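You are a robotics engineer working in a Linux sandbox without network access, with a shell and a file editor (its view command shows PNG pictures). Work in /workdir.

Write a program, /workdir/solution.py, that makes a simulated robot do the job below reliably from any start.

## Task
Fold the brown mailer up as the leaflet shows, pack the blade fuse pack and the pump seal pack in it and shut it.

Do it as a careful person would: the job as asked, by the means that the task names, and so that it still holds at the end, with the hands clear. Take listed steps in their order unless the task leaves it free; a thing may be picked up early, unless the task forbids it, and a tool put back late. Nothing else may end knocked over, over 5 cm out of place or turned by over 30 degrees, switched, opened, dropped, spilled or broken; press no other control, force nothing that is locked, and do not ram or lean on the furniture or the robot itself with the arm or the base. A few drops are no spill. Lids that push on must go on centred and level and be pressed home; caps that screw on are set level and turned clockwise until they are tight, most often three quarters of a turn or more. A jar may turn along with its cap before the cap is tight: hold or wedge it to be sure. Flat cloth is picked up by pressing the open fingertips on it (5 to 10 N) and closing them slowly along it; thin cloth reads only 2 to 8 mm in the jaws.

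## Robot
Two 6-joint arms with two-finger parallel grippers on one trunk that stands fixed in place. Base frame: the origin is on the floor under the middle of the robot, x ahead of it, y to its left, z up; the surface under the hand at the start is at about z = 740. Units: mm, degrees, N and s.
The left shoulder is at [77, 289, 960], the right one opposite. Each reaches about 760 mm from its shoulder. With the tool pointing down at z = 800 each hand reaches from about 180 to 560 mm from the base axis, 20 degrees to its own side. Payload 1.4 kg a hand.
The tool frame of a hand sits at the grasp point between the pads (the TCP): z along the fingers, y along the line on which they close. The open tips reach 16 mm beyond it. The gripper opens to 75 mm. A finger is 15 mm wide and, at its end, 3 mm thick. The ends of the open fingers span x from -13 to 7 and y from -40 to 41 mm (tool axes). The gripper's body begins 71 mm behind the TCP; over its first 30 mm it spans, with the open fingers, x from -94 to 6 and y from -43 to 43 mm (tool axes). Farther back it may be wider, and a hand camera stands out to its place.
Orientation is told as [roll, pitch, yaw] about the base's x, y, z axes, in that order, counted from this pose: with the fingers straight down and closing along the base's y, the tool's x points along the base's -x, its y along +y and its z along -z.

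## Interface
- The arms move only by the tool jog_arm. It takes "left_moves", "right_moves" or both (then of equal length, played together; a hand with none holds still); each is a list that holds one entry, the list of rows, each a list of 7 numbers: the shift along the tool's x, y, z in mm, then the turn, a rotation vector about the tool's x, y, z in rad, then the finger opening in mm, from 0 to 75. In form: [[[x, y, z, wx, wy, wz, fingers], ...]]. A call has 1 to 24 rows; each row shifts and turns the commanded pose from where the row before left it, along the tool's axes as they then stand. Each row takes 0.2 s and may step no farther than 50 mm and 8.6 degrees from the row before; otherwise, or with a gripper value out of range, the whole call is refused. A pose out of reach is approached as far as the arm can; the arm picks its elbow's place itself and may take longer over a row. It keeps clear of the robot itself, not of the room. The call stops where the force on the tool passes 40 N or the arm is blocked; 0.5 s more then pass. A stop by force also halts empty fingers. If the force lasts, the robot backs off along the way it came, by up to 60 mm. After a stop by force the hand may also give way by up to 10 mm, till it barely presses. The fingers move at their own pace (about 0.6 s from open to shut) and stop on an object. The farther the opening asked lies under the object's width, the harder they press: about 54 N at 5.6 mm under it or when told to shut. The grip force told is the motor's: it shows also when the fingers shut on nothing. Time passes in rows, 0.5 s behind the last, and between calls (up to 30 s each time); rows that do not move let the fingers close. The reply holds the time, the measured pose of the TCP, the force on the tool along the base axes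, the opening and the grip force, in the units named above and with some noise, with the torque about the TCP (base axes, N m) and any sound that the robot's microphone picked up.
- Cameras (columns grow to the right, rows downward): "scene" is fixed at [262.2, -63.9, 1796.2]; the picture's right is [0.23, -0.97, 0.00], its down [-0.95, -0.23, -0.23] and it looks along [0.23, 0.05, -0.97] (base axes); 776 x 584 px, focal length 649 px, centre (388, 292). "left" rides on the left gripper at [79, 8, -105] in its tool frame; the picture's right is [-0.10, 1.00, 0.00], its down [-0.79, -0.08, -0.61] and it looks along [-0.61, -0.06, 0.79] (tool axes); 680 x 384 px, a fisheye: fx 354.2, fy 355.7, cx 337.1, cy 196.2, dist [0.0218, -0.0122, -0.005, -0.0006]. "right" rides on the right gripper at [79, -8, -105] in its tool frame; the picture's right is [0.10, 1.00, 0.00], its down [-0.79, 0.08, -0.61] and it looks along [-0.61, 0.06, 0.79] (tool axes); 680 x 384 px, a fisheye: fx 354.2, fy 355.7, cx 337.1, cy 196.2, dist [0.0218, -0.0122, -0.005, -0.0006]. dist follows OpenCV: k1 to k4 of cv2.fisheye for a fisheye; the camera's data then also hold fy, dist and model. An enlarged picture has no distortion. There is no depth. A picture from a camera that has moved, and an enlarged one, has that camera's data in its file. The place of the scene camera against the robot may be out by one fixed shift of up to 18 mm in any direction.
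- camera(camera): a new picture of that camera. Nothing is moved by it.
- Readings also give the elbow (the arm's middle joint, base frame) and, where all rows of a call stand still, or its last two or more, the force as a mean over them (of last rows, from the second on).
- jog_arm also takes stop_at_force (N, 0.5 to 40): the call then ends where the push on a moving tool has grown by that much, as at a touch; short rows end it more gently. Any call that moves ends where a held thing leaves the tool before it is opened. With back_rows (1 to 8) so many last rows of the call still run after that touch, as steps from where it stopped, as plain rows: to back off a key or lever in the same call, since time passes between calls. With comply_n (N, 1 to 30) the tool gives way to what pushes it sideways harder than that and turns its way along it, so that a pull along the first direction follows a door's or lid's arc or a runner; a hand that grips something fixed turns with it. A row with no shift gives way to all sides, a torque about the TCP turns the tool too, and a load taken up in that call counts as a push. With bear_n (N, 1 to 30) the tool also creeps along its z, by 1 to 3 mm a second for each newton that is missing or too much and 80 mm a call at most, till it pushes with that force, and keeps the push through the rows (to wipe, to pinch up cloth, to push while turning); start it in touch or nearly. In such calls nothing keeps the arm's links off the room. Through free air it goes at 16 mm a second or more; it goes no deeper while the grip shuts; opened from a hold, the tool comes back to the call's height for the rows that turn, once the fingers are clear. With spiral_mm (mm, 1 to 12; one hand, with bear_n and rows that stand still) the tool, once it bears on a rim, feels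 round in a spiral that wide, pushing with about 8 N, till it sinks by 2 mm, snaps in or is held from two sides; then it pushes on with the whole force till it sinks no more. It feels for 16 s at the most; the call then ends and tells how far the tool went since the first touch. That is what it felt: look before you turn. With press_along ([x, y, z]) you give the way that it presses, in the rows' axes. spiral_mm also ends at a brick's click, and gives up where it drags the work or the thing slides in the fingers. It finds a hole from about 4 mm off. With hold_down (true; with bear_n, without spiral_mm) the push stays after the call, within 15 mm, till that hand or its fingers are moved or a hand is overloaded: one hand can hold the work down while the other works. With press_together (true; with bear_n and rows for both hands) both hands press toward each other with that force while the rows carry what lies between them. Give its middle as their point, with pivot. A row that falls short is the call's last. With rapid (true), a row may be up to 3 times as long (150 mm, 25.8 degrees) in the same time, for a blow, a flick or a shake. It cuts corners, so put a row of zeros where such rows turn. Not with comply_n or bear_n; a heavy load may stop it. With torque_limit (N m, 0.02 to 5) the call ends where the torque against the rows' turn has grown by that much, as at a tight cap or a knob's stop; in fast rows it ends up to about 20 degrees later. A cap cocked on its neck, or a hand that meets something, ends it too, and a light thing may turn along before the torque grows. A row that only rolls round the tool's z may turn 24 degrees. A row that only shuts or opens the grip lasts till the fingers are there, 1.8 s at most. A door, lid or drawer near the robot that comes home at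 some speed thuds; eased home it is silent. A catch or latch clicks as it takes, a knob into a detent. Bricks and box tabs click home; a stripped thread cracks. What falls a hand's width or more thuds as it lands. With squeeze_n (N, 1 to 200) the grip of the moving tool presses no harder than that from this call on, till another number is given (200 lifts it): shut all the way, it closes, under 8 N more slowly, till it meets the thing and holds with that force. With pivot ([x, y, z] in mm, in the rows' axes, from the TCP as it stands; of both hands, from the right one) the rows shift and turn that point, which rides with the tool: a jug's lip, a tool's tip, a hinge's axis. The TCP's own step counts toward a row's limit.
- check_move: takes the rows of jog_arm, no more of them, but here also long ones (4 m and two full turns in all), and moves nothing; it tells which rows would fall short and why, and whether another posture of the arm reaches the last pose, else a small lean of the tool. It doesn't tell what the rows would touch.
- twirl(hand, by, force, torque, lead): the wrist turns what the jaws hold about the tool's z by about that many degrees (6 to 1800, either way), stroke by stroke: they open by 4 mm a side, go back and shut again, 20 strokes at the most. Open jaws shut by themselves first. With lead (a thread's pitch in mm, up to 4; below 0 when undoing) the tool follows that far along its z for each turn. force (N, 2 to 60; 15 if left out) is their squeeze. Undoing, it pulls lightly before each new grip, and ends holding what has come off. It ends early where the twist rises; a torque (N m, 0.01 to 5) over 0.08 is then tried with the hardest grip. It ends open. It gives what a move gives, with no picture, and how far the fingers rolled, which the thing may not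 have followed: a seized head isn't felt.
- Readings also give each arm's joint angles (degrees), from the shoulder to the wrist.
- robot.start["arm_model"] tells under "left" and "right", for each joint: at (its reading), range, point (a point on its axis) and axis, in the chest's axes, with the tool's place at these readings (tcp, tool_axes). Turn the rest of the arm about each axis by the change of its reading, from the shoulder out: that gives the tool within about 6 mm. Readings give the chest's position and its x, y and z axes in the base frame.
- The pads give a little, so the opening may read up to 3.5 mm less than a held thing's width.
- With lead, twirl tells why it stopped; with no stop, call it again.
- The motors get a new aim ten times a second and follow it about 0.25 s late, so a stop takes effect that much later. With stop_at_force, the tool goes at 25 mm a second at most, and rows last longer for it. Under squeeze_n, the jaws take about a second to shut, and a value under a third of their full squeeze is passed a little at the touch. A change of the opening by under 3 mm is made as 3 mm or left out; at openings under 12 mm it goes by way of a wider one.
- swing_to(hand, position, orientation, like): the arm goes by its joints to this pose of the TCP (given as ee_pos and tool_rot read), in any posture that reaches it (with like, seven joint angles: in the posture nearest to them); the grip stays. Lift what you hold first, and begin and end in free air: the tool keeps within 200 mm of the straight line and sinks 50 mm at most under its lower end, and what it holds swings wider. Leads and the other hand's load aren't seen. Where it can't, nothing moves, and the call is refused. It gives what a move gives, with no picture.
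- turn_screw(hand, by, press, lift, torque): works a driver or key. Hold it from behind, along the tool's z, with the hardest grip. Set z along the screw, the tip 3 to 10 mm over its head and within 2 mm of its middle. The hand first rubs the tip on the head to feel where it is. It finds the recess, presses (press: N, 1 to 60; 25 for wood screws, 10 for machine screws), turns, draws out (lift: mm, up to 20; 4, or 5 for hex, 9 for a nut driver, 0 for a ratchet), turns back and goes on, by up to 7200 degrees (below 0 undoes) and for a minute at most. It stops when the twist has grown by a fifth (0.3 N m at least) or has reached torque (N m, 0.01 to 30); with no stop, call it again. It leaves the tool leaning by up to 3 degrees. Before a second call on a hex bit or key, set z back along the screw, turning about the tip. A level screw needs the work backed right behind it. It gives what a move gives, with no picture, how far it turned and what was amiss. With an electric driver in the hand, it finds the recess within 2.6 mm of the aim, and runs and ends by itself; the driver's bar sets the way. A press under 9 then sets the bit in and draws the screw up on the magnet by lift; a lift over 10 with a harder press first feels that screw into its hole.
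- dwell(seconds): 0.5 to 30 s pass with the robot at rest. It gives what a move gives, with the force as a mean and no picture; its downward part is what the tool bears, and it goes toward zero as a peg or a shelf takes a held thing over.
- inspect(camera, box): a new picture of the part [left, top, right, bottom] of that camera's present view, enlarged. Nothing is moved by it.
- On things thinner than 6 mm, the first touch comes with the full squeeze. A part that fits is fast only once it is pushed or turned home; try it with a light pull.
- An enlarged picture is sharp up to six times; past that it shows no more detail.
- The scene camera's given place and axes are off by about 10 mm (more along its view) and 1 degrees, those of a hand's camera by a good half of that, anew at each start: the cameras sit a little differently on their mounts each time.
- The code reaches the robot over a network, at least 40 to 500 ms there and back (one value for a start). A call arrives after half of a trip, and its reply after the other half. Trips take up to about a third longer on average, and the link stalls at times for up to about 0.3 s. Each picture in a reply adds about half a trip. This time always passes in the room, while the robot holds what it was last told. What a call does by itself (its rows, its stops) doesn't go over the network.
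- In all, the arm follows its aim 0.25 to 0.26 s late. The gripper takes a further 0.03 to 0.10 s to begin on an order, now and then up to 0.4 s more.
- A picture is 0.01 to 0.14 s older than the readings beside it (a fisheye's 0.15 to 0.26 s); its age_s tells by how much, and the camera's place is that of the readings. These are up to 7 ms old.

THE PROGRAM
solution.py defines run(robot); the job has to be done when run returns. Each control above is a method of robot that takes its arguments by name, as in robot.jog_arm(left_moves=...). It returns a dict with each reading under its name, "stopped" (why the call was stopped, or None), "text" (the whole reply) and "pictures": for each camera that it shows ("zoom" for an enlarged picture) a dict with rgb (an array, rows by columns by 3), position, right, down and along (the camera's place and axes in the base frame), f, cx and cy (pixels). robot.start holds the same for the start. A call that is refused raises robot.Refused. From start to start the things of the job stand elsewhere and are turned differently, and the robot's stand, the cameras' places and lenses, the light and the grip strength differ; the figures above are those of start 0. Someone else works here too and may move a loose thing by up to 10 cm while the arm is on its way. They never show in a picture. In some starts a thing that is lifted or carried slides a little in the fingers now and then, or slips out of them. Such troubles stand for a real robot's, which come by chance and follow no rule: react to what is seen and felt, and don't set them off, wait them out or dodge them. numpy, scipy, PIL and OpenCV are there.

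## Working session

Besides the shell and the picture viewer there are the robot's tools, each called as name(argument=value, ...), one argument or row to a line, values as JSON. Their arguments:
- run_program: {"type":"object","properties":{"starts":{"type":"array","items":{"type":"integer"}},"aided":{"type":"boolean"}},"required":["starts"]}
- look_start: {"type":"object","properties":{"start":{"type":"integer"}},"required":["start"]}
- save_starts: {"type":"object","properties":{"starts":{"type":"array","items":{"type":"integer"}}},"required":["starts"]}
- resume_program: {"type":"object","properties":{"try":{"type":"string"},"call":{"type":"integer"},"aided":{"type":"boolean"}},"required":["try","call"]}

Start 0 reads:
time: 0.0
left_ee_pos: [311.3, 113.1, 950.1]
left_tool_rot: [-0.5, 0.5, -0.6]
left_contact_force: [0.3, -0.1, 0.8]
left_wrist_torque: [-0.02, -0.01, -0.02]
left_finger_gap: 75.1
left_grasp_force: 0.1
left_joint angles: [32.0, 17.4, 0.0, 91.3, 71.5, 89.3, 31.5]
left_elbow: [143.9, 247.0, 1212.0]
right_ee_pos: [305.9, -128.8, 985.6]
right_tool_rot: [0.6, 0.3, 0.7]
right_contact_force: [0.1, -0.3, -0.4]
right_wrist_torque: [-0.01, 0.02, 0.01]
right_finger_gap: 75.1
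right_grasp_force: 0.0
right_joint angles: [30.4, 14.1, 0.0, 87.4, 78.4, 89.3, 29.7]
right_elbow: [133.1, -256.9, 1216.0]
chest position: [0.0, -0.1, 959.9]
chest axes: [[1.0, -0.0002, 0.0], [0.0002, 1.0, 0.0], [0.0, 0.0, 1.0]]
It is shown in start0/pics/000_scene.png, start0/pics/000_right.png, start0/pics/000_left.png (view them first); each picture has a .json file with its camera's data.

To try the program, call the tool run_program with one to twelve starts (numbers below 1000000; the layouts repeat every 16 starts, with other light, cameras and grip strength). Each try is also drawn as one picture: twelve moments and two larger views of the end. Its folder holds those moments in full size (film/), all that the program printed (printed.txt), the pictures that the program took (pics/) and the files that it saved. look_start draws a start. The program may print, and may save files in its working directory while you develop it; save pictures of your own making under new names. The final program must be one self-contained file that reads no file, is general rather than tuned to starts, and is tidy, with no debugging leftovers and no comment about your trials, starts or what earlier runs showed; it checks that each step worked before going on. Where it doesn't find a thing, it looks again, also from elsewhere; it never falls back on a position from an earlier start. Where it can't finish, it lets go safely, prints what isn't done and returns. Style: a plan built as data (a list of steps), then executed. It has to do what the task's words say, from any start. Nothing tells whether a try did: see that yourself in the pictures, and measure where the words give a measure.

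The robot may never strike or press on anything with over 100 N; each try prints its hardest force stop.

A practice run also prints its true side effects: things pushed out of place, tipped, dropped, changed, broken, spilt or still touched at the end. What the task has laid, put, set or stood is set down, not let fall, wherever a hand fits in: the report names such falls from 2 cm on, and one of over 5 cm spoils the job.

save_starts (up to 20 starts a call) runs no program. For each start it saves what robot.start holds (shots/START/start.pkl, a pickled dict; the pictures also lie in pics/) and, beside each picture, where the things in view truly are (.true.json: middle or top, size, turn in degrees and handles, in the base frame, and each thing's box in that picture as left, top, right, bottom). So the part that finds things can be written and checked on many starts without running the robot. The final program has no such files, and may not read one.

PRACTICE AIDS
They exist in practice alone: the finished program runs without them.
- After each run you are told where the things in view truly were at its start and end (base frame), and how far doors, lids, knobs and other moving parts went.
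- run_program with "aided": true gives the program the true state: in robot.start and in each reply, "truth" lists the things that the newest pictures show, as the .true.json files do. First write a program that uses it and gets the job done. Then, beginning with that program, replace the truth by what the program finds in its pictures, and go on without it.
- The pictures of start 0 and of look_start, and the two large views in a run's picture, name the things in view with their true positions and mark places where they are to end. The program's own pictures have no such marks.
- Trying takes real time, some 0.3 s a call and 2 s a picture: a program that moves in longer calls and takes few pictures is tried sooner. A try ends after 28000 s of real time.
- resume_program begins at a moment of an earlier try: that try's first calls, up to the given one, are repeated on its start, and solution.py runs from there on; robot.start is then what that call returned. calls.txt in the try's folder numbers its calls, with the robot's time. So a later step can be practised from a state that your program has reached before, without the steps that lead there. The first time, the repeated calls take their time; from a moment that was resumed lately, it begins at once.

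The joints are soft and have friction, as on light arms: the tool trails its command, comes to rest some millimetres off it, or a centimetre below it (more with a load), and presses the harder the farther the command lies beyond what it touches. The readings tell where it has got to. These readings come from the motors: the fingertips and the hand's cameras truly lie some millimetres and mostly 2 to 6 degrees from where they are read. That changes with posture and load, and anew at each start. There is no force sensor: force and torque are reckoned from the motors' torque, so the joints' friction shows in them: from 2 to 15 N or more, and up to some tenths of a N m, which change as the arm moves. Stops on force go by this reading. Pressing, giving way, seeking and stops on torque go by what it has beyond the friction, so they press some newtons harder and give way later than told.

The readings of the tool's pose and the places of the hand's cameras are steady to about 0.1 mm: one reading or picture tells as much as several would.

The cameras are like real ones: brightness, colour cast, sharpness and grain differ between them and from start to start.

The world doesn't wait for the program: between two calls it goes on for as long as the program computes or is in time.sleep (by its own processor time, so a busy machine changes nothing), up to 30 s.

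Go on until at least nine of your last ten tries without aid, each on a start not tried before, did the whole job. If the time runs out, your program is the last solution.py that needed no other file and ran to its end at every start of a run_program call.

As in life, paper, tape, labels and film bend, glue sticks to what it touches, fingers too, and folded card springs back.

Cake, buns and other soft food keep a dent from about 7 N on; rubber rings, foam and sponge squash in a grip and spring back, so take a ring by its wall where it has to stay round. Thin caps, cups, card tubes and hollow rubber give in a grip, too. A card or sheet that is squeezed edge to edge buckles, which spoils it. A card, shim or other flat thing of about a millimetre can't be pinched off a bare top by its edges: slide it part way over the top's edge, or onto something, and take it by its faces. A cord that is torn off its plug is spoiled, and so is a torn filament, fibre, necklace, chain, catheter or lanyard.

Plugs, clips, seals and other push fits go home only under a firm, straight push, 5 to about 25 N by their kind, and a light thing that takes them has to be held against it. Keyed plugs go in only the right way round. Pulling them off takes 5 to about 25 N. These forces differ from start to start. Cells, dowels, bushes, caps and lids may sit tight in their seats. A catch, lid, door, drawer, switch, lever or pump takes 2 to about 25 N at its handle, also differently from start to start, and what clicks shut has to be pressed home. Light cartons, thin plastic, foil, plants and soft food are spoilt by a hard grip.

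```bash
cd /workdir; ls -laR . | head -50; cat start0/pics/*.json; nproc; free -g; python3 -V; pip list 2>/dev/null
```

```text
.:
total 16
drwxr-xr-x  4 agent agent 4096 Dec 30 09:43 .
drwxr-xr-x 22 root  root  4096 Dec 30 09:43 ..
drwxr-xr-x  2 agent agent 4096 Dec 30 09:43 pics
drwxr-xr-x  3 agent agent 4096 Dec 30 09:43 start0

./pics:
total 8
drwxr-xr-x 2 agent agent 4096 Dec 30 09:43 .
drwxr-xr-x 4 agent agent 4096 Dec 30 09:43 ..

./start0:
total 12
drwxr-xr-x 3 agent agent 4096 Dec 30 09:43 .
drwxr-xr-x 4 agent agent 4096 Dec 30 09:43 ..
drwxr-xr-x 2 agent agent 4096 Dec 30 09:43 pics

./start0/pics:
total 1368
drwxr-xr-x 2 agent agent   4096 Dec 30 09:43 .
drwxr-xr-x 3 agent agent   4096 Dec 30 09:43 ..
-rw-r--r-- 1 agent agent    274 Jan  1  1970 000_left.json
-rw-r--r-- 1 agent agent 378656 Jan  1  1970 000_left.png
-rw-r--r-- 1 agent agent    273 Jan  1  1970 000_right.json
-rw-r--r-- 1 agent agent 377344 Jan  1  1970 000_right.png
-rw-r--r-- 1 agent agent    195 Jan  1  1970 000_scene.json
-rw-r--r-- 1 agent agent 616783 Jan  1  1970 000_scene.png
{"position": [232.1, 122.3, 1056.2], "right": [0.1071, 0.9942, -0.0094], "down": [0.7914, -0.0795, 0.6062], "along": [0.6019, -0.0723, -0.7953], "f": 354.2, "cx": 337.1, "cy": 196.2, "fy": 355.7, "dist": [0.0218, -0.0122, -0.005, -0.0006], "model": "fisheye", "age_s": 0.25}{"position": [226.4, -139.0, 1090.4], "right": [-0.1092, 0.994, 0.0114], "down": [0.7888, 0.0797, 0.6095], "along": [0.6049, 0.0756, -0.7927], "f": 354.2, "cx": 337.1, "cy": 196.2, "fy": 355.7, "dist": [0.0218, -0.0122, -0.005, -0.0006], "model": "fisheye", "age_s": 0.205}{"position": [262.2, -63.9, 1796.2], "right": [0.2324, -0.9726, 0.0], "down": [-0.9458, -0.226, -0.2331], "along": [0.2267, 0.0542, -0.9725], "f": 648.9, "cx": 388.0, "cy": 292.0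, "age_s": 0.087}2
               total        used        free      shared  buff/cache   available
Mem:               3           0           3           0           0           3
Swap:              0           0           0
Python 3.13.15
```

View /workdir/start0/pics/000_scene.png

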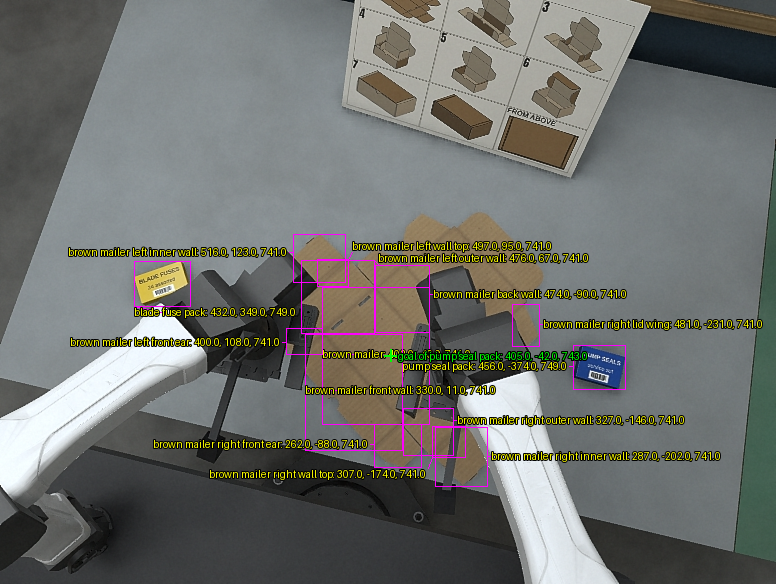

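View /workdir/start0/pics/000_right.png

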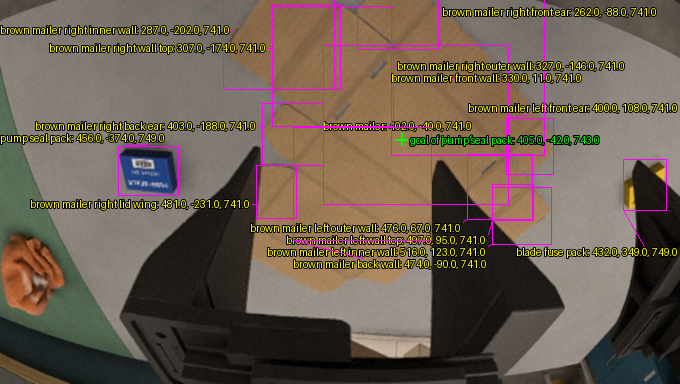

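View /workdir/start0/pics/000_left.png

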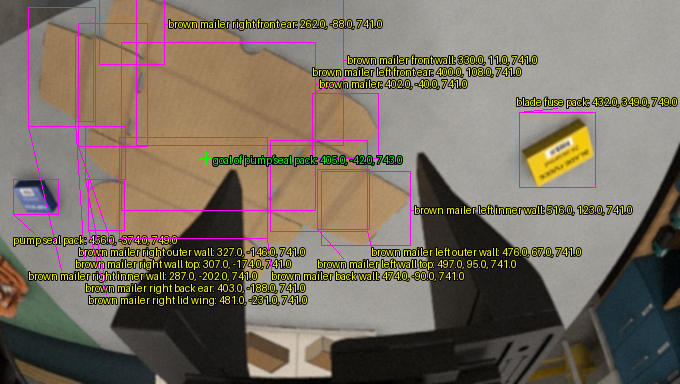

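save_starts(
  starts=[0,1,2,3,4,5,6,7,8,9,10,11,12,13,14,15],
)

```text
shots/0: start.pkl, pics/000_scene.true.json, pics/000_right.true.json, pics/000_left.true.json
shots/1: start.pkl, pics/000_scene.true.json, pics/000_right.true.json, pics/000_left.true.json
shots/2: start.pkl, pics/000_scene.true.json, pics/000_right.true.json, pics/000_left.true.json
shots/3: start.pkl, pics/000_scene.true.json, pics/000_right.true.json, pics/000_left.true.json
shots/4: start.pkl, pics/000_scene.true.json, pics/000_right.true.json, pics/000_left.true.json
shots/5: start.pkl, pics/000_scene.true.json, pics/000_right.true.json, pics/000_left.true.json
shots/6: start.pkl, pics/000_scene.true.json, pics/000_right.true.json, pics/000_left.true.json
shots/7: start.pkl, pics/000_scene.true.json, pics/000_right.true.json, pics/000_left.true.json
shots/8: start.pkl, pics/000_scene.true.json, pics/000_right.true.json, pics/000_left.true.json
shots/9: start.pkl, pics/000_scene.true.json, pics/000_right.true.json, pics/000_left.true.json
shots/10: start.pkl, pics/000_scene.true.json, pics/000_right.true.json, pics/000_left.true.json
shots/11: start.pkl, pics/000_scene.true.json, pics/000_right.true.json, pics/000_left.true.json
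shots/12: start.pkl, pics/000_scene.true.json, pics/000_right.true.json, pics/000_left.true.json
shots/13: start.pkl, pics/000_scene.true.json, pics/000_right.true.json, pics/000_left.true.json
shots/14: start.pkl, pics/000_scene.true.json, pics/000_right.true.json, pics/000_left.true.json
shots/15: start.pkl, pics/000_scene.true.json, pics/000_right.true.json, pics/000_left.true.json
```

```bash
cd /workdir; ls shots/0/pics; cat shots/0/pics/000_scene.true.json; echo; python3 -c "
import pickle
d=pickle.load(open('shots/0/start.pkl','rb'))
for k,v in d.items():
    if k!='pictures': print(k,':',v)
for k,v in d['pictures'].items(): print(k,{a:(b if a!='rgb' else b.shape) for a,b in v.items()})
"
python3 -c "
from PIL import Image
W,H=776,584
for j in range(4):
    im=Image.new('RGB',(W*2,H*2))
    for i in range(4):
        im.paste(Image.open(f'shots/{j*4+i}/pics/000_scene.png'),((i%2)*W,(i//2)*H))
    im.save(f'/tmp/m{j}.png')
import numpy,scipy,cv2
print(numpy.__version__,scipy.__version__,cv2.__version__)
try:
    import matplotlib; print('mpl')
except Exception as e: print(e)
"
```

```text
000_left.json
000_left.png
000_left.true.json
000_right.json
000_right.png
000_right.true.json
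000_scene.json
000_scene.png
000_scene.true.json
{"time_s": 0.0, "things": [{"name": "brown mailer", "centre": [402.0, -40.0, 741.0], "size": [196.0, 113.0, 3.0], "yaw": -125.0, "tilt": 0, "foot_top_z": [740.0, 743.0], "box": [322, 287, 429, 424]}, {"name": "blade fuse pack", "centre": [432.0, 349.0, 749.0], "size": [80.0, 48.0, 18.0], "yaw": -57.0, "tilt": 0, "foot_top_z": [740.0, 758.0], "box": [134, 261, 190, 306]}, {"name": "brown mailer inside", "top": [405.0, -42.0, 743.0], "size": [152.0, 86.0], "yaw": -125.0}, {"name": "pump seal pack", "centre": [456.0, -374.0, 749.0], "size": [70.0, 52.0, 19.0], "yaw": -93.0, "tilt": 0, "foot_top_z": [740.0, 759.0], "box": [573, 345, 625, 389]}, {"name": "brown mailer left front ear", "centre": [400.0, 108.0, 741.0], "handles": [[414.0, 122.0, 741.0]], "moves": "turns", "axis": [0.82, -0.58, 0.0], "pivot": [384.0, 89.0, 741.0], "now": -0.0, "shut_open": [90.0, 0.0], "box": [286, 328, 322, 354]}, {"name": "brown mailer front wall", "centre": [330.0, 11.0, 741.0], "moves": "turns", "axis": [0.58, 0.82, 0.0], "pivot": [355.0, -7.0, 741.0], "now": 0.0, "shut_open": [90.0, 0.0], "box": [305, 334, 402, 450]}, {"name": "brown mailer right outer wall", "centre": [327.0, -146.0, 741.0], "moves": "turns", "axis": [-0.82, 0.58, 0.0], "pivot": [345.0, -120.0, 741.0], "now": -0.0, "shut_open": [90.0, 0.0], "box": [403, 408, 453, 455]}, {"name": "brown mailer right wall top", "centre": [307.0, -174.0, 741.0], "moves": "turns", "axis": [-0.82, 0.58, 0.0], "pivot": [309.0, -172.0, 741.0], "now": 0.0, "shut_open": [90.0, 0.0], "box": [432, 426, 465, 457]}, {"name": "brown mailer right front ear", "centre": [262.0, -88.0, 741.0], "handles": [[254.0, -106.0, 741.0]], "moves": "turns", "axis": [-0.82, 0.58, 0.0], "pivot": [274.0, -66.0, 741.0], "now":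 -0.0, "shut_open": [90.0, 0.0], "box": [374, 424, 421, 467]}, {"name": "brown mailer right inner wall", "centre": [287.0, -202.0, 741.0], "handles": [[273.0, -221.0, 741.0]], "moves": "turns", "axis": [-0.82, 0.58, 0.0], "pivot": [305.0, -177.0, 741.0], "now": 0.0, "shut_open": [90.0, 0.0], "box": [435, 427, 487, 486]}, {"name": "brown mailer right back ear", "centre": [403.0, -188.0, 741.0], "handles": [[389.0, -201.0, 741.0]], "moves": "turns", "axis": [-0.82, 0.58, 0.0], "pivot": [419.0, -168.0, 741.0], "now": 0.0, "shut_open": [90.0, 0.0]}, {"name": "brown mailer left outer wall", "centre": [476.0, 67.0, 741.0], "moves": "turns", "axis": [0.82, -0.58, 0.0], "pivot": [458.0, 41.0, 741.0], "now": -0.0, "shut_open": [90.0, 0.0], "box": [301, 260, 374, 333]}, {"name": "brown mailer left wall top", "centre": [497.0, 95.0, 741.0], "moves": "turns", "axis": [0.82, -0.58, 0.0], "pivot": [494.0, 92.0, 741.0], "now": 0.0, "shut_open": [90.0, 0.0], "box": [317, 259, 348, 286]}, {"name": "brown mailer left inner wall", "centre": [516.0, 123.0, 741.0], "handles": [[530.0, 142.0, 741.0]], "moves": "turns", "axis": [0.82, -0.58, 0.0], "pivot": [498.0, 98.0, 741.0], "now": 0.0, "shut_open": [90.0, 0.0], "box": [293, 234, 345, 282]}, {"name": "brown mailer back wall", "centre": [474.0, -90.0, 741.0], "moves": "turns", "axis": [-0.58, -0.82, 0.0], "pivot": [448.0, -72.0, 741.0], "now": -0.0, "shut_open": [90.0, 0.0], "box": [375, 265, 429, 332]}, {"name": "brown mailer right lid wing", "centre": [481.0, -231.0, 741.0], "handles": [[477.0, -256.0, 741.0]], "moves": "turns", "axis": [-0.82, 0.58, 0.0], "pivot": [493.0, -210.0, 741.0], "now": 0.0, "shut_open": [90.0, 0.0], "box": [512, 304, 539, 346]}]}
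stopped : None
text : time: 0.0
left_ee_pos: [311.3, 113.1, 950.1]
left_tool_rot: [-0.5, 0.5, -0.6]
left_contact_force: [0.3, -0.1, 0.8]
left_wrist_torque: [-0.02, -0.01, -0.02]
left_finger_gap: 75.1
left_grasp_force: 0.1
left_joint angles: [32.0, 17.4, 0.0, 91.3, 71.5, 89.3, 31.5]
left_elbow: [143.9, 247.0, 1212.0]
right_ee_pos: [305.9, -128.8, 985.6]
right_tool_rot: [0.6, 0.3, 0.7]
right_contact_force: [0.1, -0.3, -0.4]
right_wrist_torque: [-0.01, 0.02, 0.01]
right_finger_gap: 75.1
right_grasp_force: 0.0
right_joint angles: [30.4, 14.1, 0.0, 87.4, 78.4, 89.3, 29.7]
right_elbow: [133.1, -256.9, 1216.0]
chest position: [0.0, -0.1, 959.9]
chest axes: [[1.0, -0.0002, 0.0], [0.0002, 1.0, 0.0], [0.0, 0.0, 1.0]]
time : 0.0
left_ee_pos : [311.3, 113.1, 950.1]
left_tool_rot : [-0.5, 0.5, -0.6]
left_contact_force : [0.3, -0.1, 0.8]
left_wrist_torque : [-0.02, -0.01, -0.02]
left_finger_gap : 75.1
left_grasp_force : 0.1
left_joint angles : [32.0, 17.4, 0.0, 91.3, 71.5, 89.3, 31.5]
left_elbow : [143.9, 247.0, 1212.0]
right_ee_pos : [305.9, -128.8, 985.6]
right_tool_rot : [0.6, 0.3, 0.7]
right_contact_force : [0.1, -0.3, -0.4]
right_wrist_torque : [-0.01, 0.02, 0.01]
right_finger_gap : 75.1
right_grasp_force : 0.0
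right_joint angles : [30.4, 14.1, 0.0, 87.4, 78.4, 89.3, 29.7]
right_elbow : [133.1, -256.9, 1216.0]
chest position : [0.0, -0.1, 959.9]
chest axes : [[1.0, -0.0002, 0.0], [0.0002, 1.0, 0.0], [0.0, 0.0, 1.0]]
arm_model : {'left': {'at': [32.02, 17.42, 0.0, 91.31, 71.45, 89.28, 31.46], 'range': [[-148.0, 173.0], [-88.0, 118.0], [0.0, 0.0], [2.0, 175.0], [-88.0, 88.0], [2.0, 178.0], [-118.0, 118.0]], 'point': [[60.0, 300.0, -40.9], [76.9, 289.4, 0.0], [76.9, 289.4, 0.0], [144.0, 247.5, 251.9], [357.0, 114.2, 230.0], [390.3, 93.4, 155.9], [356.5, 114.0, 120.8]], 'axis': [[0.0, 0.0, -1.0], [0.5302, 0.8478, 0.0], [0.0, 0.0, 0.0], [0.5302, 0.8478, 0.0], [0.5302, 0.8478, 0.0], [0.8478, -0.5302, -0.0031], [0.0093, 0.009, 0.9999]], 'slides': [False, False, False, False, False, False, False], 'tcp': [311.3, 113.3, -9.8], 'tool_axes': [[-0.9999, 0.0098, 0.0092], [0.0097, 0.9999, -0.0091], [-0.0093, -0.009, -0.9999]]}, 'right': {'at': [30.37, 14.15, 0.0, 87.42, 78.39, 89.33, 29.68], 'range': [[-148.0, 173.0], [-88.0, 118.0], [0.0, 0.0], [2.0, 175.0], [-88.0, 88.0], [2.0, 178.0], [-118.0, 118.0]], 'point': [[60.0, -300.0, -40.9], [77.2, -289.9, 0.0], [77.2, -289.9, 0.0], [132.9, -257.2, 256.0], [350.4, -129.8, 265.7], [384.5, -109.8, 191.7], [350.3, -129.4, 156.4]], 'axis': [[0.0, 0.0, 1.0], [-0.5055, 0.8628, 0.0], [0.0, 0.0, 0.0], [-0.5055, 0.8628, 0.0], [-0.5055, 0.8628, 0.0], [-0.8628, -0.5055, -0.0007], [-0.0053, 0.0104, -0.9999]], 'slides': [False, False, False, False, False, False, False], 'tcp': [305.6, -128.6, 25.6], 'tool_axes': [[-0.9999, -0.012, 0.0052], [-0.012, 0.9999, 0.0105], [-0.0053, 0.0104, -0.9999]]}}
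scene {'position': array([ 262.2,  -63.9, 1796.2]), 'right': array([ 0.2324, -0.9726,  0.    ]), 'down': array([-0.9458, -0.226 , -0.2331]), 'along': array([ 0.2267,  0.0542, -0.9725]), 'f': 648.9, 'cx': 388.0, 'cy': 292.0, 'age_s': 0.087, 'rgb': (584, 776, 3)}
right {'position': array([ 226.4, -139. , 1090.4]), 'right': array([-0.1092,  0.994 ,  0.0114]), 'down': array([0.7888, 0.0797, 0.6095]), 'along': array([ 0.6049,  0.0756, -0.7927]), 'f': 354.2, 'cx': 337.1, 'cy': 196.2, 'fy': 355.7, 'dist': array([ 0.0218, -0.0122, -0.005 , -0.0006]), 'model': 'fisheye', 'age_s': 0.205, 'rgb': (384, 680, 3)}
left {'position': array([ 232.1,  122.3, 1056.2]), 'right': array([ 0.1071,  0.9942, -0.0094]), 'down': array([ 0.7914, -0.0795,  0.6062]), 'along': array([ 0.6019, -0.0723, -0.7953]), 'f': 354.2, 'cx': 337.1, 'cy': 196.2, 'fy': 355.7, 'dist': array([ 0.0218, -0.0122, -0.005 , -0.0006]), 'model': 'fisheye', 'age_s': 0.25, 'rgb': (384, 680, 3)}
2.3.5 1.16.1 4.12.0
No module named 'matplotlib'
```

View /tmp/m0.png

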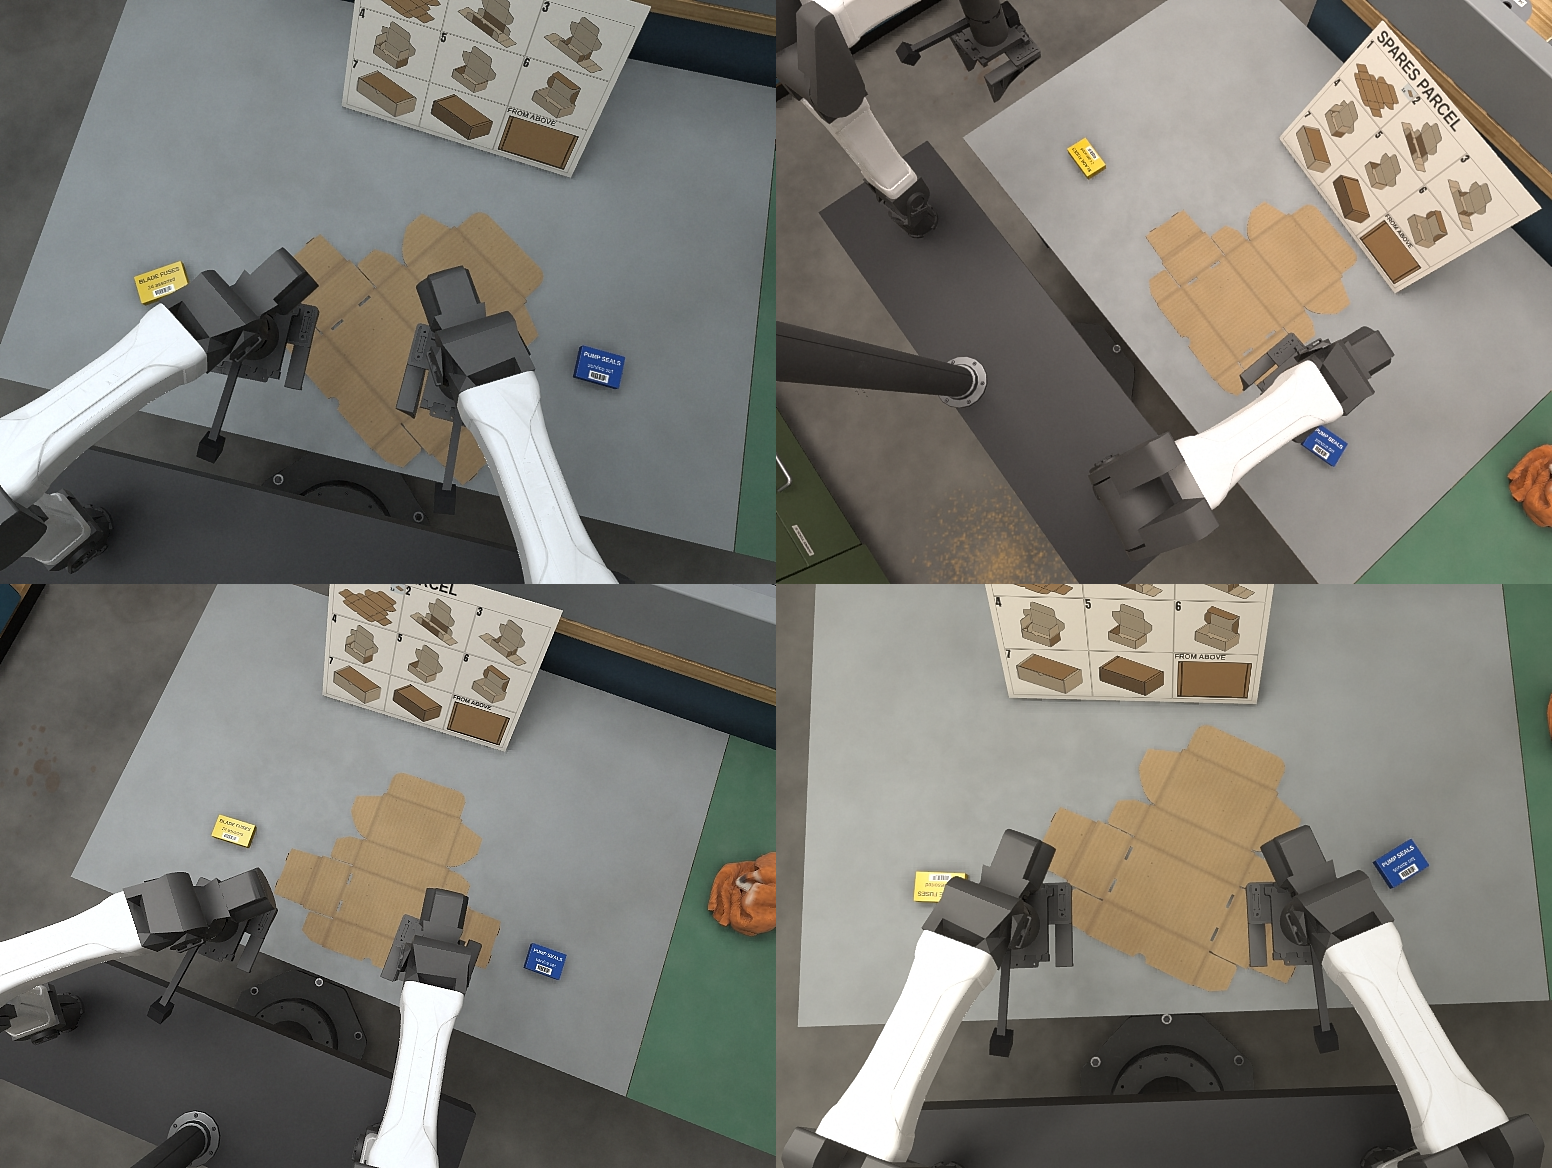

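```bash
cd /workdir; python3 -c "
import json,glob,pickle
for s in range(16):
    T={}
    for f in glob.glob(f'shots/{s}/pics/*.true.json'):
        for t in json.load(open(f))['things']: T[t['name']]=t
    d=pickle.load(open(f'shots/{s}/start.pkl','rb'))
    print(s,d['left_ee_pos'],d['right_ee_pos'],d['chest position'],d['pictures']['scene']['position'],d['pictures']['scene']['f'], d['arm_model']['left']['point'][0])
    for n in ['brown mailer','brown mailer inside','blade fuse pack','pump seal pack']:
        t=T.get(n)
        if t: print('   ',n,t.get('centre',t.get('top')),t['size'],t['yaw'])
    print('    ',[n.replace('brown mailer ','') for n in T if 'brown mailer' not in n], len(T))
"
```

```text
0 [311.3, 113.1, 950.1] [305.9, -128.8, 985.6] [0.0, -0.1, 959.9] [ 262.2  -63.9 1796.2] 648.9 [60.0, 300.0, -40.9]
    brown mailer [402.0, -40.0, 741.0] [196.0, 113.0, 3.0] -125.0
    brown mailer inside [405.0, -42.0, 743.0] [152.0, 86.0] -125.0
    blade fuse pack [432.0, 349.0, 749.0] [80.0, 48.0, 18.0] -57.0
    pump seal pack [456.0, -374.0, 749.0] [70.0, 52.0, 19.0] -93.0
     ['blade fuse pack', 'pump seal pack'] 16
1 [305.6, 380.4, 978.4] [320.7, -355.0, 952.0] [-0.1, 0.2, 960.2] [ 178.3 -269.2 1775.4] 507.5 [60.0, 300.0, -40.9]
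    brown mailer [437.0, -188.0, 741.0] [196.0, 113.0, 3.0] -92.0
    brown mailer inside [441.0, -188.0, 743.0] [152.0, 86.0] -92.0
    blade fuse pack [407.0, 262.0, 749.0] [80.0, 48.0, 18.0] 86.0
    pump seal pack [399.0, -504.0, 749.0] [70.0, 52.0, 19.0] -74.0
     ['blade fuse pack', 'pump seal pack'] 16
2 [267.3, 39.1, 991.2] [330.4, -264.3, 951.5] [-0.1, 0.1, 960.1] [ 338.7 -207.2 1796.7] 519.3 [60.0, 300.0, -40.9]
    brown mailer [451.0, -157.0, 741.0] [196.0, 113.0, 3.0] -89.0
    brown mailer inside [455.0, -157.0, 743.0] [152.0, 86.0] -89.0
    blade fuse pack [485.0, 198.0, 749.0] [80.0, 48.0, 18.0] -86.0
    pump seal pack [463.0, -492.0, 749.0] [70.0, 52.0, 19.0] -89.0
     ['blade fuse pack', 'pump seal pack'] 16
3 [360.8, 162.7, 953.0] [352.1, -175.4, 952.1] [0.1, 0.1, 960.1] [ 359.   -19.2 1805.1] 659.8 [60.0, 300.0, -40.9]
    brown mailer [467.0, -24.0, 741.0] [196.0, 113.0, 3.0] -118.0
    brown mailer inside [471.0, -26.0, 743.0] [152.0, 86.0] -118.0
    blade fuse pack [490.0, 350.0, 749.0] [80.0, 48.0, 18.0] 86.0
    pump seal pack [501.0, -398.0, 749.0] [70.0, 52.0, 19.0] -61.0
     ['blade fuse pack', 'pump seal pack'] 16
4 [317.9, 91.0, 952.7] [279.0, -183.2, 1013.1] [-0.2, 0.1, 959.9] [ 246.7 -156.3 1817.3] 774.4 [60.0, 300.0, -40.9]
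    brown mailer [360.0, -90.0, 741.0] [196.0, 113.0, 3.0] -75.0
    brown mailer inside [363.0, -89.0, 743.0] [152.0, 86.0] -75.0
    blade fuse pack [350.0, 284.0, 749.0] [80.0, 48.0, 18.0] -24.0
    pump seal pack [403.0, -410.0, 749.0] [70.0, 52.0, 19.0] -88.0
     ['blade fuse pack', 'pump seal pack'] 16
5 [308.6, 121.7, 990.2] [313.2, -106.8, 952.2] [-0.0, -0.1, 959.9] [ 361.1  -54.5 1763.8] 630.3 [60.0, 300.0, -40.9]
    brown mailer [414.0, -7.0, 741.0] [196.0, 113.0, 3.0] -112.0
    brown mailer inside [417.0, -9.0, 743.0] [152.0, 86.0] -112.0
    blade fuse pack [478.0, 349.0, 749.0] [80.0, 48.0, 18.0] -58.0
    pump seal pack [450.0, -269.0, 749.0] [70.0, 52.0, 19.0] -82.0
     ['blade fuse pack', 'pump seal pack'] 16
6 [271.4, 28.1, 952.8] [358.0, -273.9, 972.7] [-0.0, -0.1, 960.0] [ 108.5  463.5 1518.3] 579.6 [60.0, 300.0, -40.9]
    brown mailer [321.0, -76.0, 741.0] [196.0, 113.0, 3.0] -93.0
    brown mailer inside [325.0, -76.0, 743.0] [152.0, 86.0] -93.0
    blade fuse pack [345.0, 234.0, 749.0] [80.0, 48.0, 18.0] 136.0
    pump seal pack [405.0, -422.0, 749.0] [70.0, 52.0, 19.0] -58.0
     ['blade fuse pack', 'pump seal pack'] 16
7 [327.3, 73.9, 950.0] [342.5, -192.6, 950.7] [-0.0, -0.0, 960.0] [ 413.3 -189.6 1796.6] 506.3 [60.0, 300.0, -40.9]
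    brown mailer [473.0, -67.0, 741.0] [196.0, 113.0, 3.0] -80.0
    brown mailer inside [477.0, -67.0, 743.0] [152.0, 86.0] -80.0
    blade fuse pack [517.0, 267.0, 749.0] [80.0, 48.0, 18.0] -96.0
    pump seal pack [526.0, -492.0, 749.0] [70.0, 52.0, 19.0] -83.0
     ['blade fuse pack', 'pump seal pack'] 16
8 [358.0, 165.4, 952.0] [259.9, -74.7, 1011.1] [-0.1, -0.0, 960.1] [ 333.8 -135.  1763.6] 537.0 [60.0, 300.0, -40.9]
    brown mailer [468.0, 72.0, 741.0] [196.0, 113.0, 3.0] -58.0
    brown mailer inside [472.0, 74.0, 743.0] [152.0, 86.0] -58.0
    blade fuse pack [467.0, 336.0, 749.0] [80.0, 48.0, 18.0] 96.0
    pump seal pack [496.0, -270.0, 749.0] [70.0, 52.0, 19.0] -55.0
     ['blade fuse pack', 'pump seal pack'] 16
9 [304.6, 134.7, 951.6] [313.3, -109.7, 952.1] [-0.1, -0.1, 960.0] [ 318.1  -56.5 1774.9] 673.5 [60.0, 300.0, -40.9]
    brown mailer [486.0, 45.0, 741.0] [196.0, 113.0, 3.0] -151.0
    brown mailer inside [488.0, 41.0, 743.0] [152.0, 86.0] -151.0
    blade fuse pack [458.0, 309.0, 749.0] [80.0, 48.0, 18.0] -114.0
    pump seal pack [454.0, -340.0, 749.0] [70.0, 52.0, 19.0] -109.0
     ['blade fuse pack', 'pump seal pack'] 16
10 [322.3, 91.2, 952.2] [336.4, -203.5, 951.8] [-0.0, 0.1, 960.1] [ 246.6 -104.1 1794.7] 599.5 [60.0, 300.0, -40.9]
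    brown mailer [333.0, -35.0, 741.0] [196.0, 113.0, 3.0] -104.0
    brown mailer inside [337.0, -36.0, 743.0] [152.0, 86.0] -104.0
    blade fuse pack [376.0, 289.0, 749.0] [80.0, 48.0, 18.0] -100.0
    pump seal pack [348.0, -417.0, 749.0] [70.0, 52.0, 19.0] -102.0
     ['blade fuse pack', 'pump seal pack'] 16
11 [294.0, 158.1, 990.0] [316.4, -102.9, 952.2] [0.1, 0.1, 959.9] [ 240.3  -85.  1809.7] 444.7 [60.0, 300.0, -40.9]
    brown mailer [297.0, 18.0, 741.0] [196.0, 113.0, 3.0] -97.0
    brown mailer inside [301.0, 18.0, 743.0] [152.0, 86.0] -97.0
    blade fuse pack [356.0, 364.0, 749.0] [80.0, 48.0, 18.0] -99.0
    pump seal pack [293.0, -334.0, 749.0] [70.0, 52.0, 19.0] -81.0
     ['blade fuse pack', 'pump seal pack'] 16
12 [320.0, 85.5, 953.2] [346.2, -186.2, 951.8] [0.0, -0.0, 960.0] [ 190.1 -232.7 1769.4] 463.4 [60.0, 300.0, -40.9]
    brown mailer [423.0, -52.0, 741.0] [196.0, 113.0, 3.0] -79.0
    brown mailer inside [427.0, -51.0, 743.0] [152.0, 86.0] -79.0
    blade fuse pack [403.0, 315.0, 749.0] [80.0, 48.0, 18.0] -10.0
    pump seal pack [416.0, -358.0, 749.0] [70.0, 52.0, 19.0] -89.0
     ['blade fuse pack', 'pump seal pack'] 16
13 [265.8, 53.1, 988.8] [290.3, -163.7, 1001.0] [-0.0, -0.2, 960.1] [ 240.5 -168.8 1802.5] 406.4 [60.0, 300.0, -40.9]
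    brown mailer [287.0, -42.0, 741.0] [196.0, 113.0, 3.0] -86.0
    brown mailer inside [291.0, -42.0, 743.0] [152.0, 86.0] -86.0
    blade fuse pack [302.0, 243.0, 749.0] [80.0, 48.0, 18.0] -10.0
    pump seal pack [314.0, -417.0, 749.0] [70.0, 52.0, 19.0] -99.0
     ['blade fuse pack', 'pump seal pack'] 16
14 [300.7, 393.0, 948.0] [280.6, -279.2, 950.6] [-0.1, -0.0, 960.1] [ 155.8 -193.4 2164.6] 665.1 [60.0, 300.0, -40.9]
    brown mailer [311.0, -129.0, 741.0] [196.0, 113.0, 3.0] -95.0
    brown mailer inside [315.0, -129.0, 743.0] [152.0, 86.0] -95.0
    blade fuse pack [353.0, 301.0, 749.0] [80.0, 48.0, 18.0] 80.0
    pump seal pack [346.0, -446.0, 749.0] [70.0, 52.0, 19.0] -57.0
     ['blade fuse pack', 'pump seal pack'] 16
15 [278.2, 440.6, 949.1] [344.2, -190.0, 951.8] [-0.0, 0.1, 959.8] [ 182.1  126.5 1744.5] 668.1 [60.0, 300.0, -40.9]
    brown mailer [413.0, -31.0, 741.0] [196.0, 113.0, 3.0] -127.0
    brown mailer inside [416.0, -34.0, 743.0] [152.0, 86.0] -127.0
    blade fuse pack [449.0, 235.0, 749.0] [80.0, 48.0, 18.0] 35.0
    pump seal pack [409.0, -378.0, 749.0] [70.0, 52.0, 19.0] -65.0
     ['blade fuse pack', 'pump seal pack'] 16
```

View /tmp/m1.png

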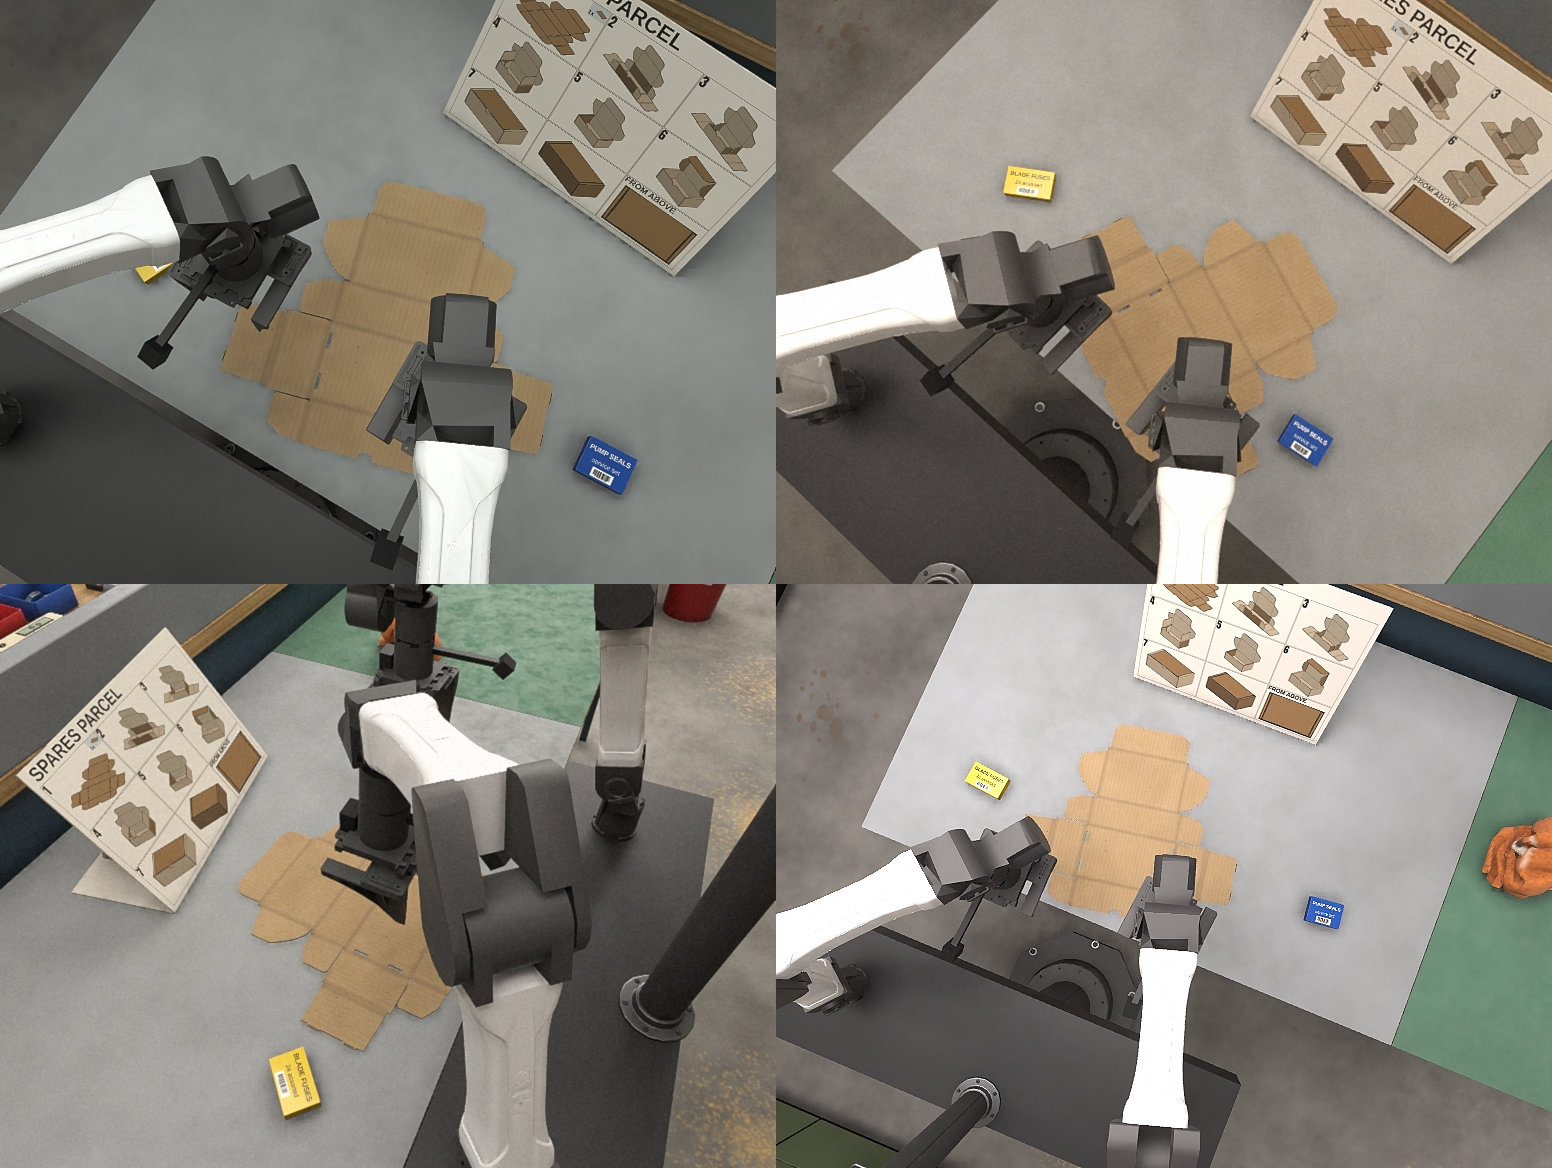

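View /tmp/m2.png

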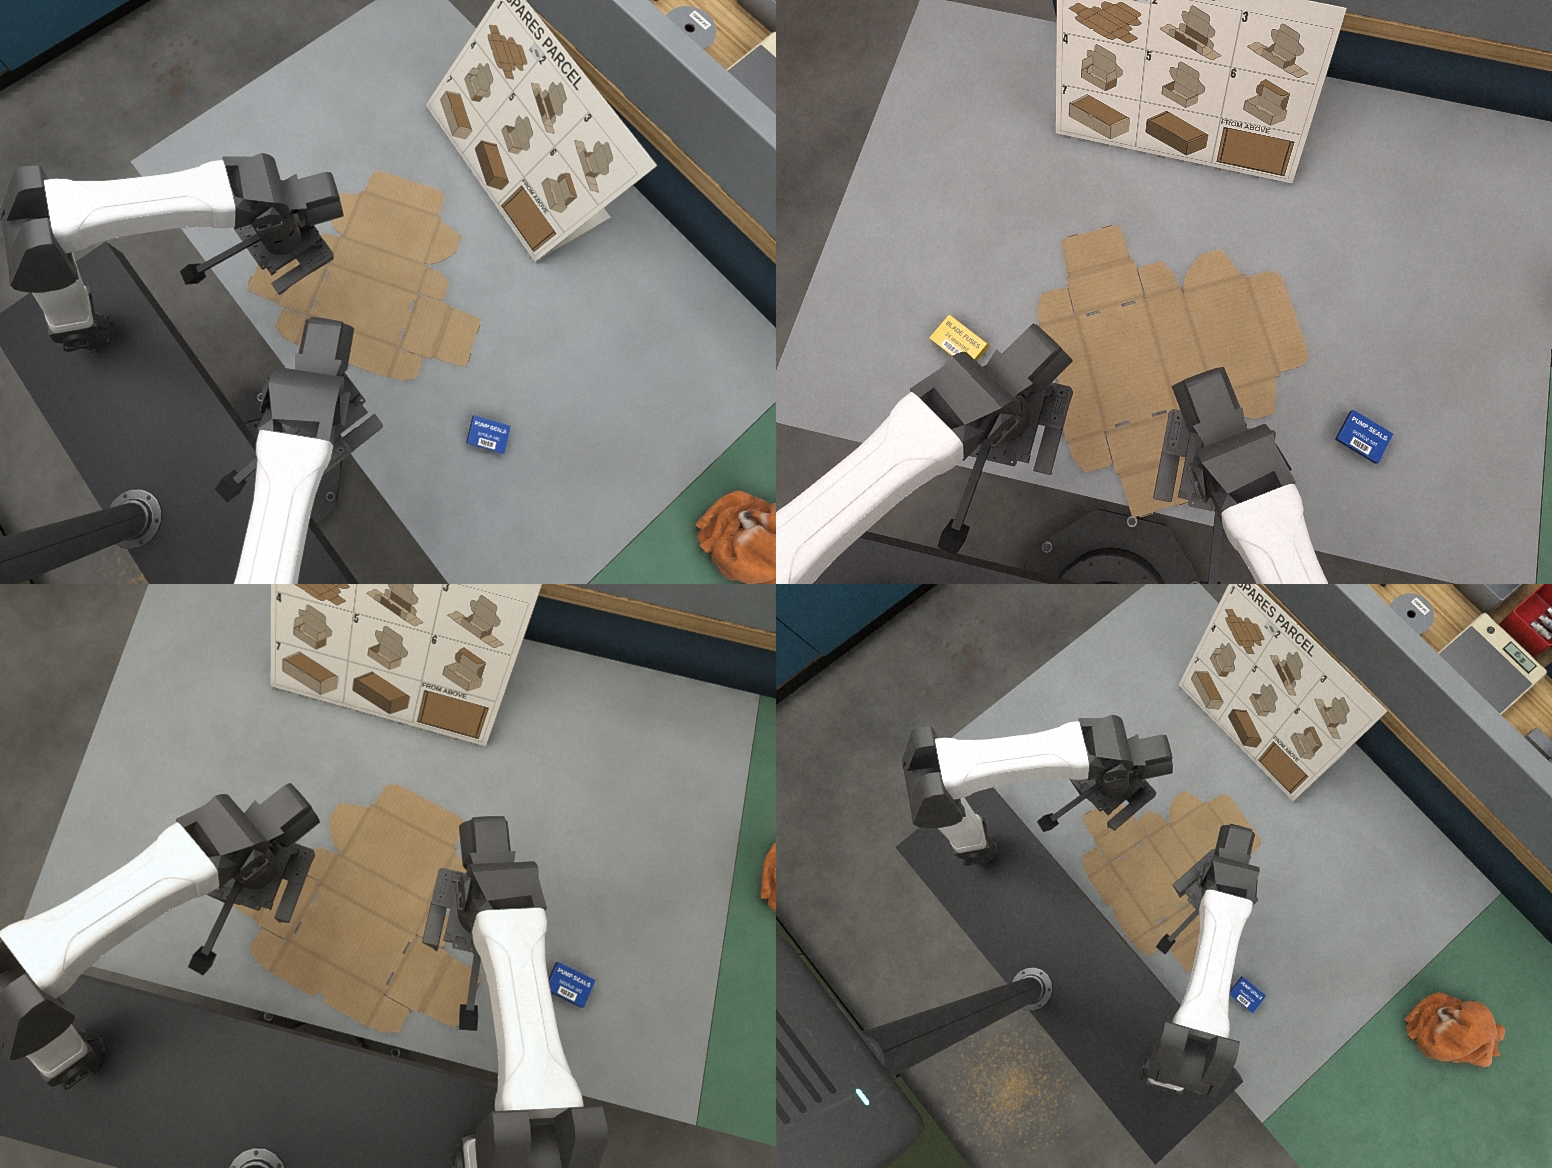

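View /tmp/m3.png

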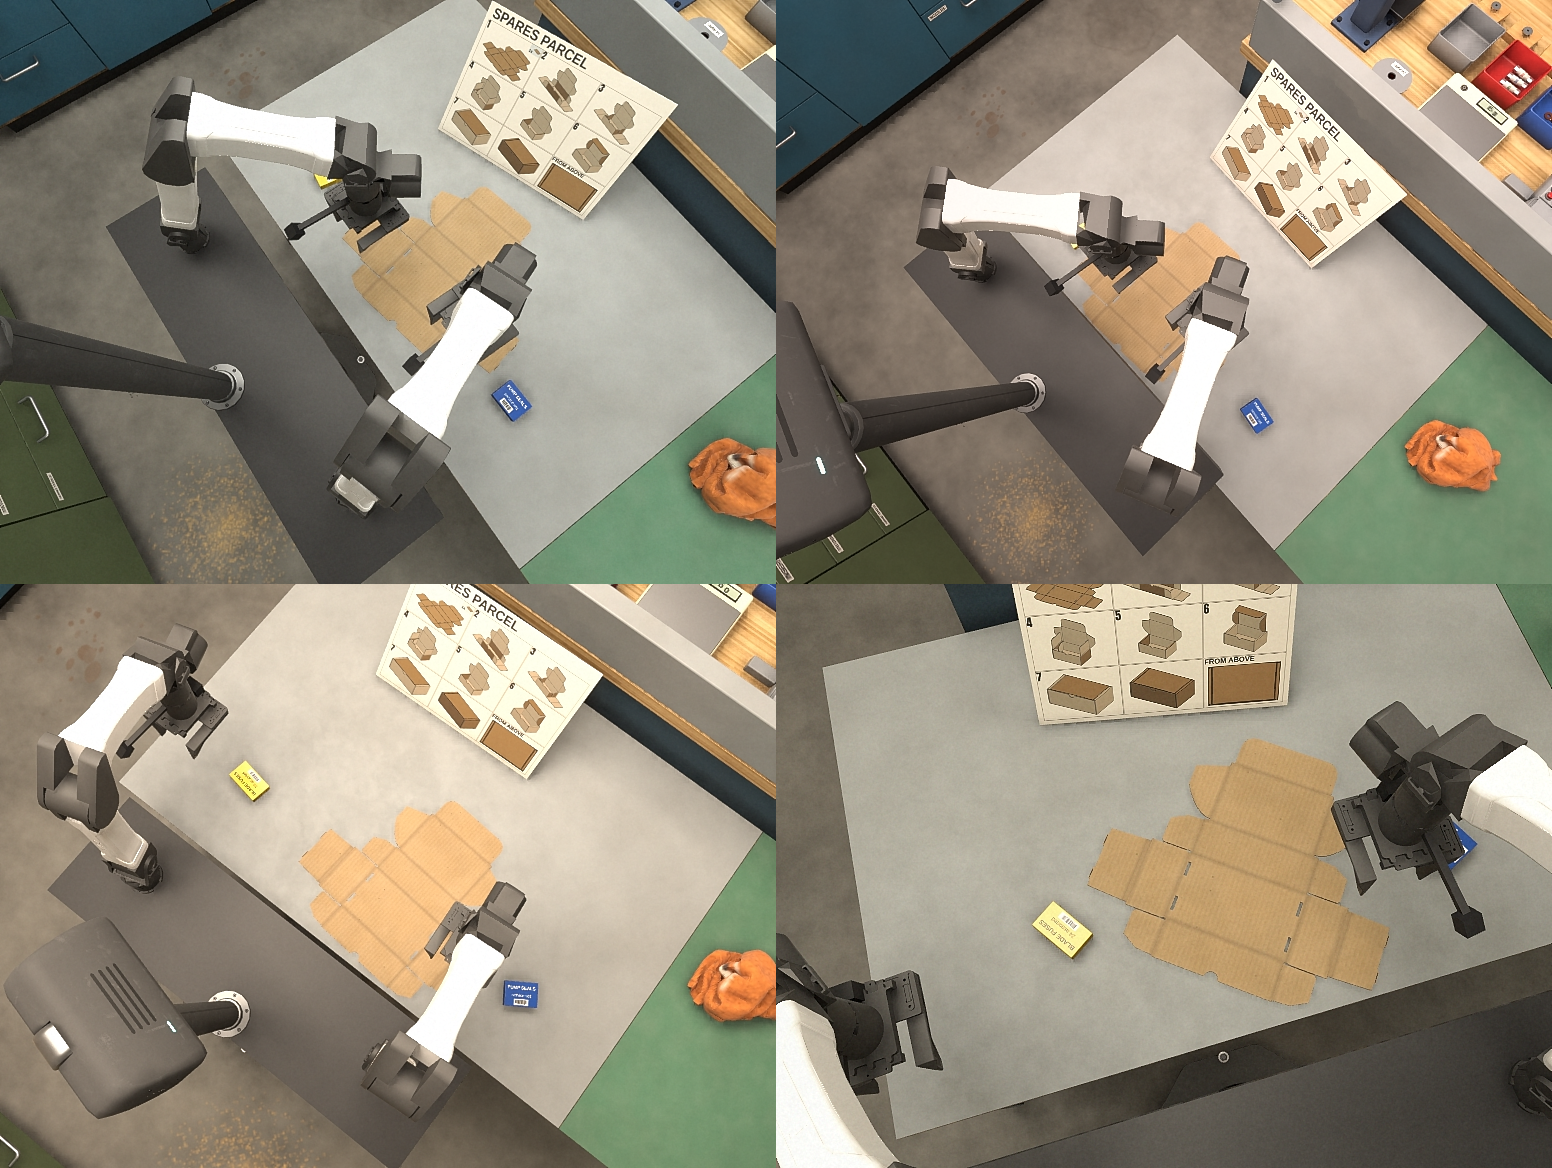

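```bash
cd /workdir; cat > solution.py <<'E'
import numpy as np, json
from PIL import Image
def run(robot):
    print(json.dumps(robot.start.get('truth')))
    r=robot.swing_to(hand='left',position=[250,400,980],orientation=[0,0,0]); print(r['text'])
    r=robot.swing_to(hand='right',position=[250,-450,980],orientation=[0,0,0]); print(r['text'])
    r=robot.camera(camera='scene'); print(r['text'])
    print(json.dumps(r.get('truth')))
    for b in ([440,10,776,280],[330,170,620,420]):
        r=robot.inspect(camera='scene',box=b); print(r['text'], {k:v for k,v in r['pictures']['zoom'].items() if k!='rgb'}, r['pictures']['zoom']['rgb'].shape)
    r=robot.swing_to(hand='right',position=[480,-300,1000],orientation=[0,-90,0]); print(r['text'])
    r=robot.camera(camera='right'); print(r['text'])
E
```

```text
(no output)
```

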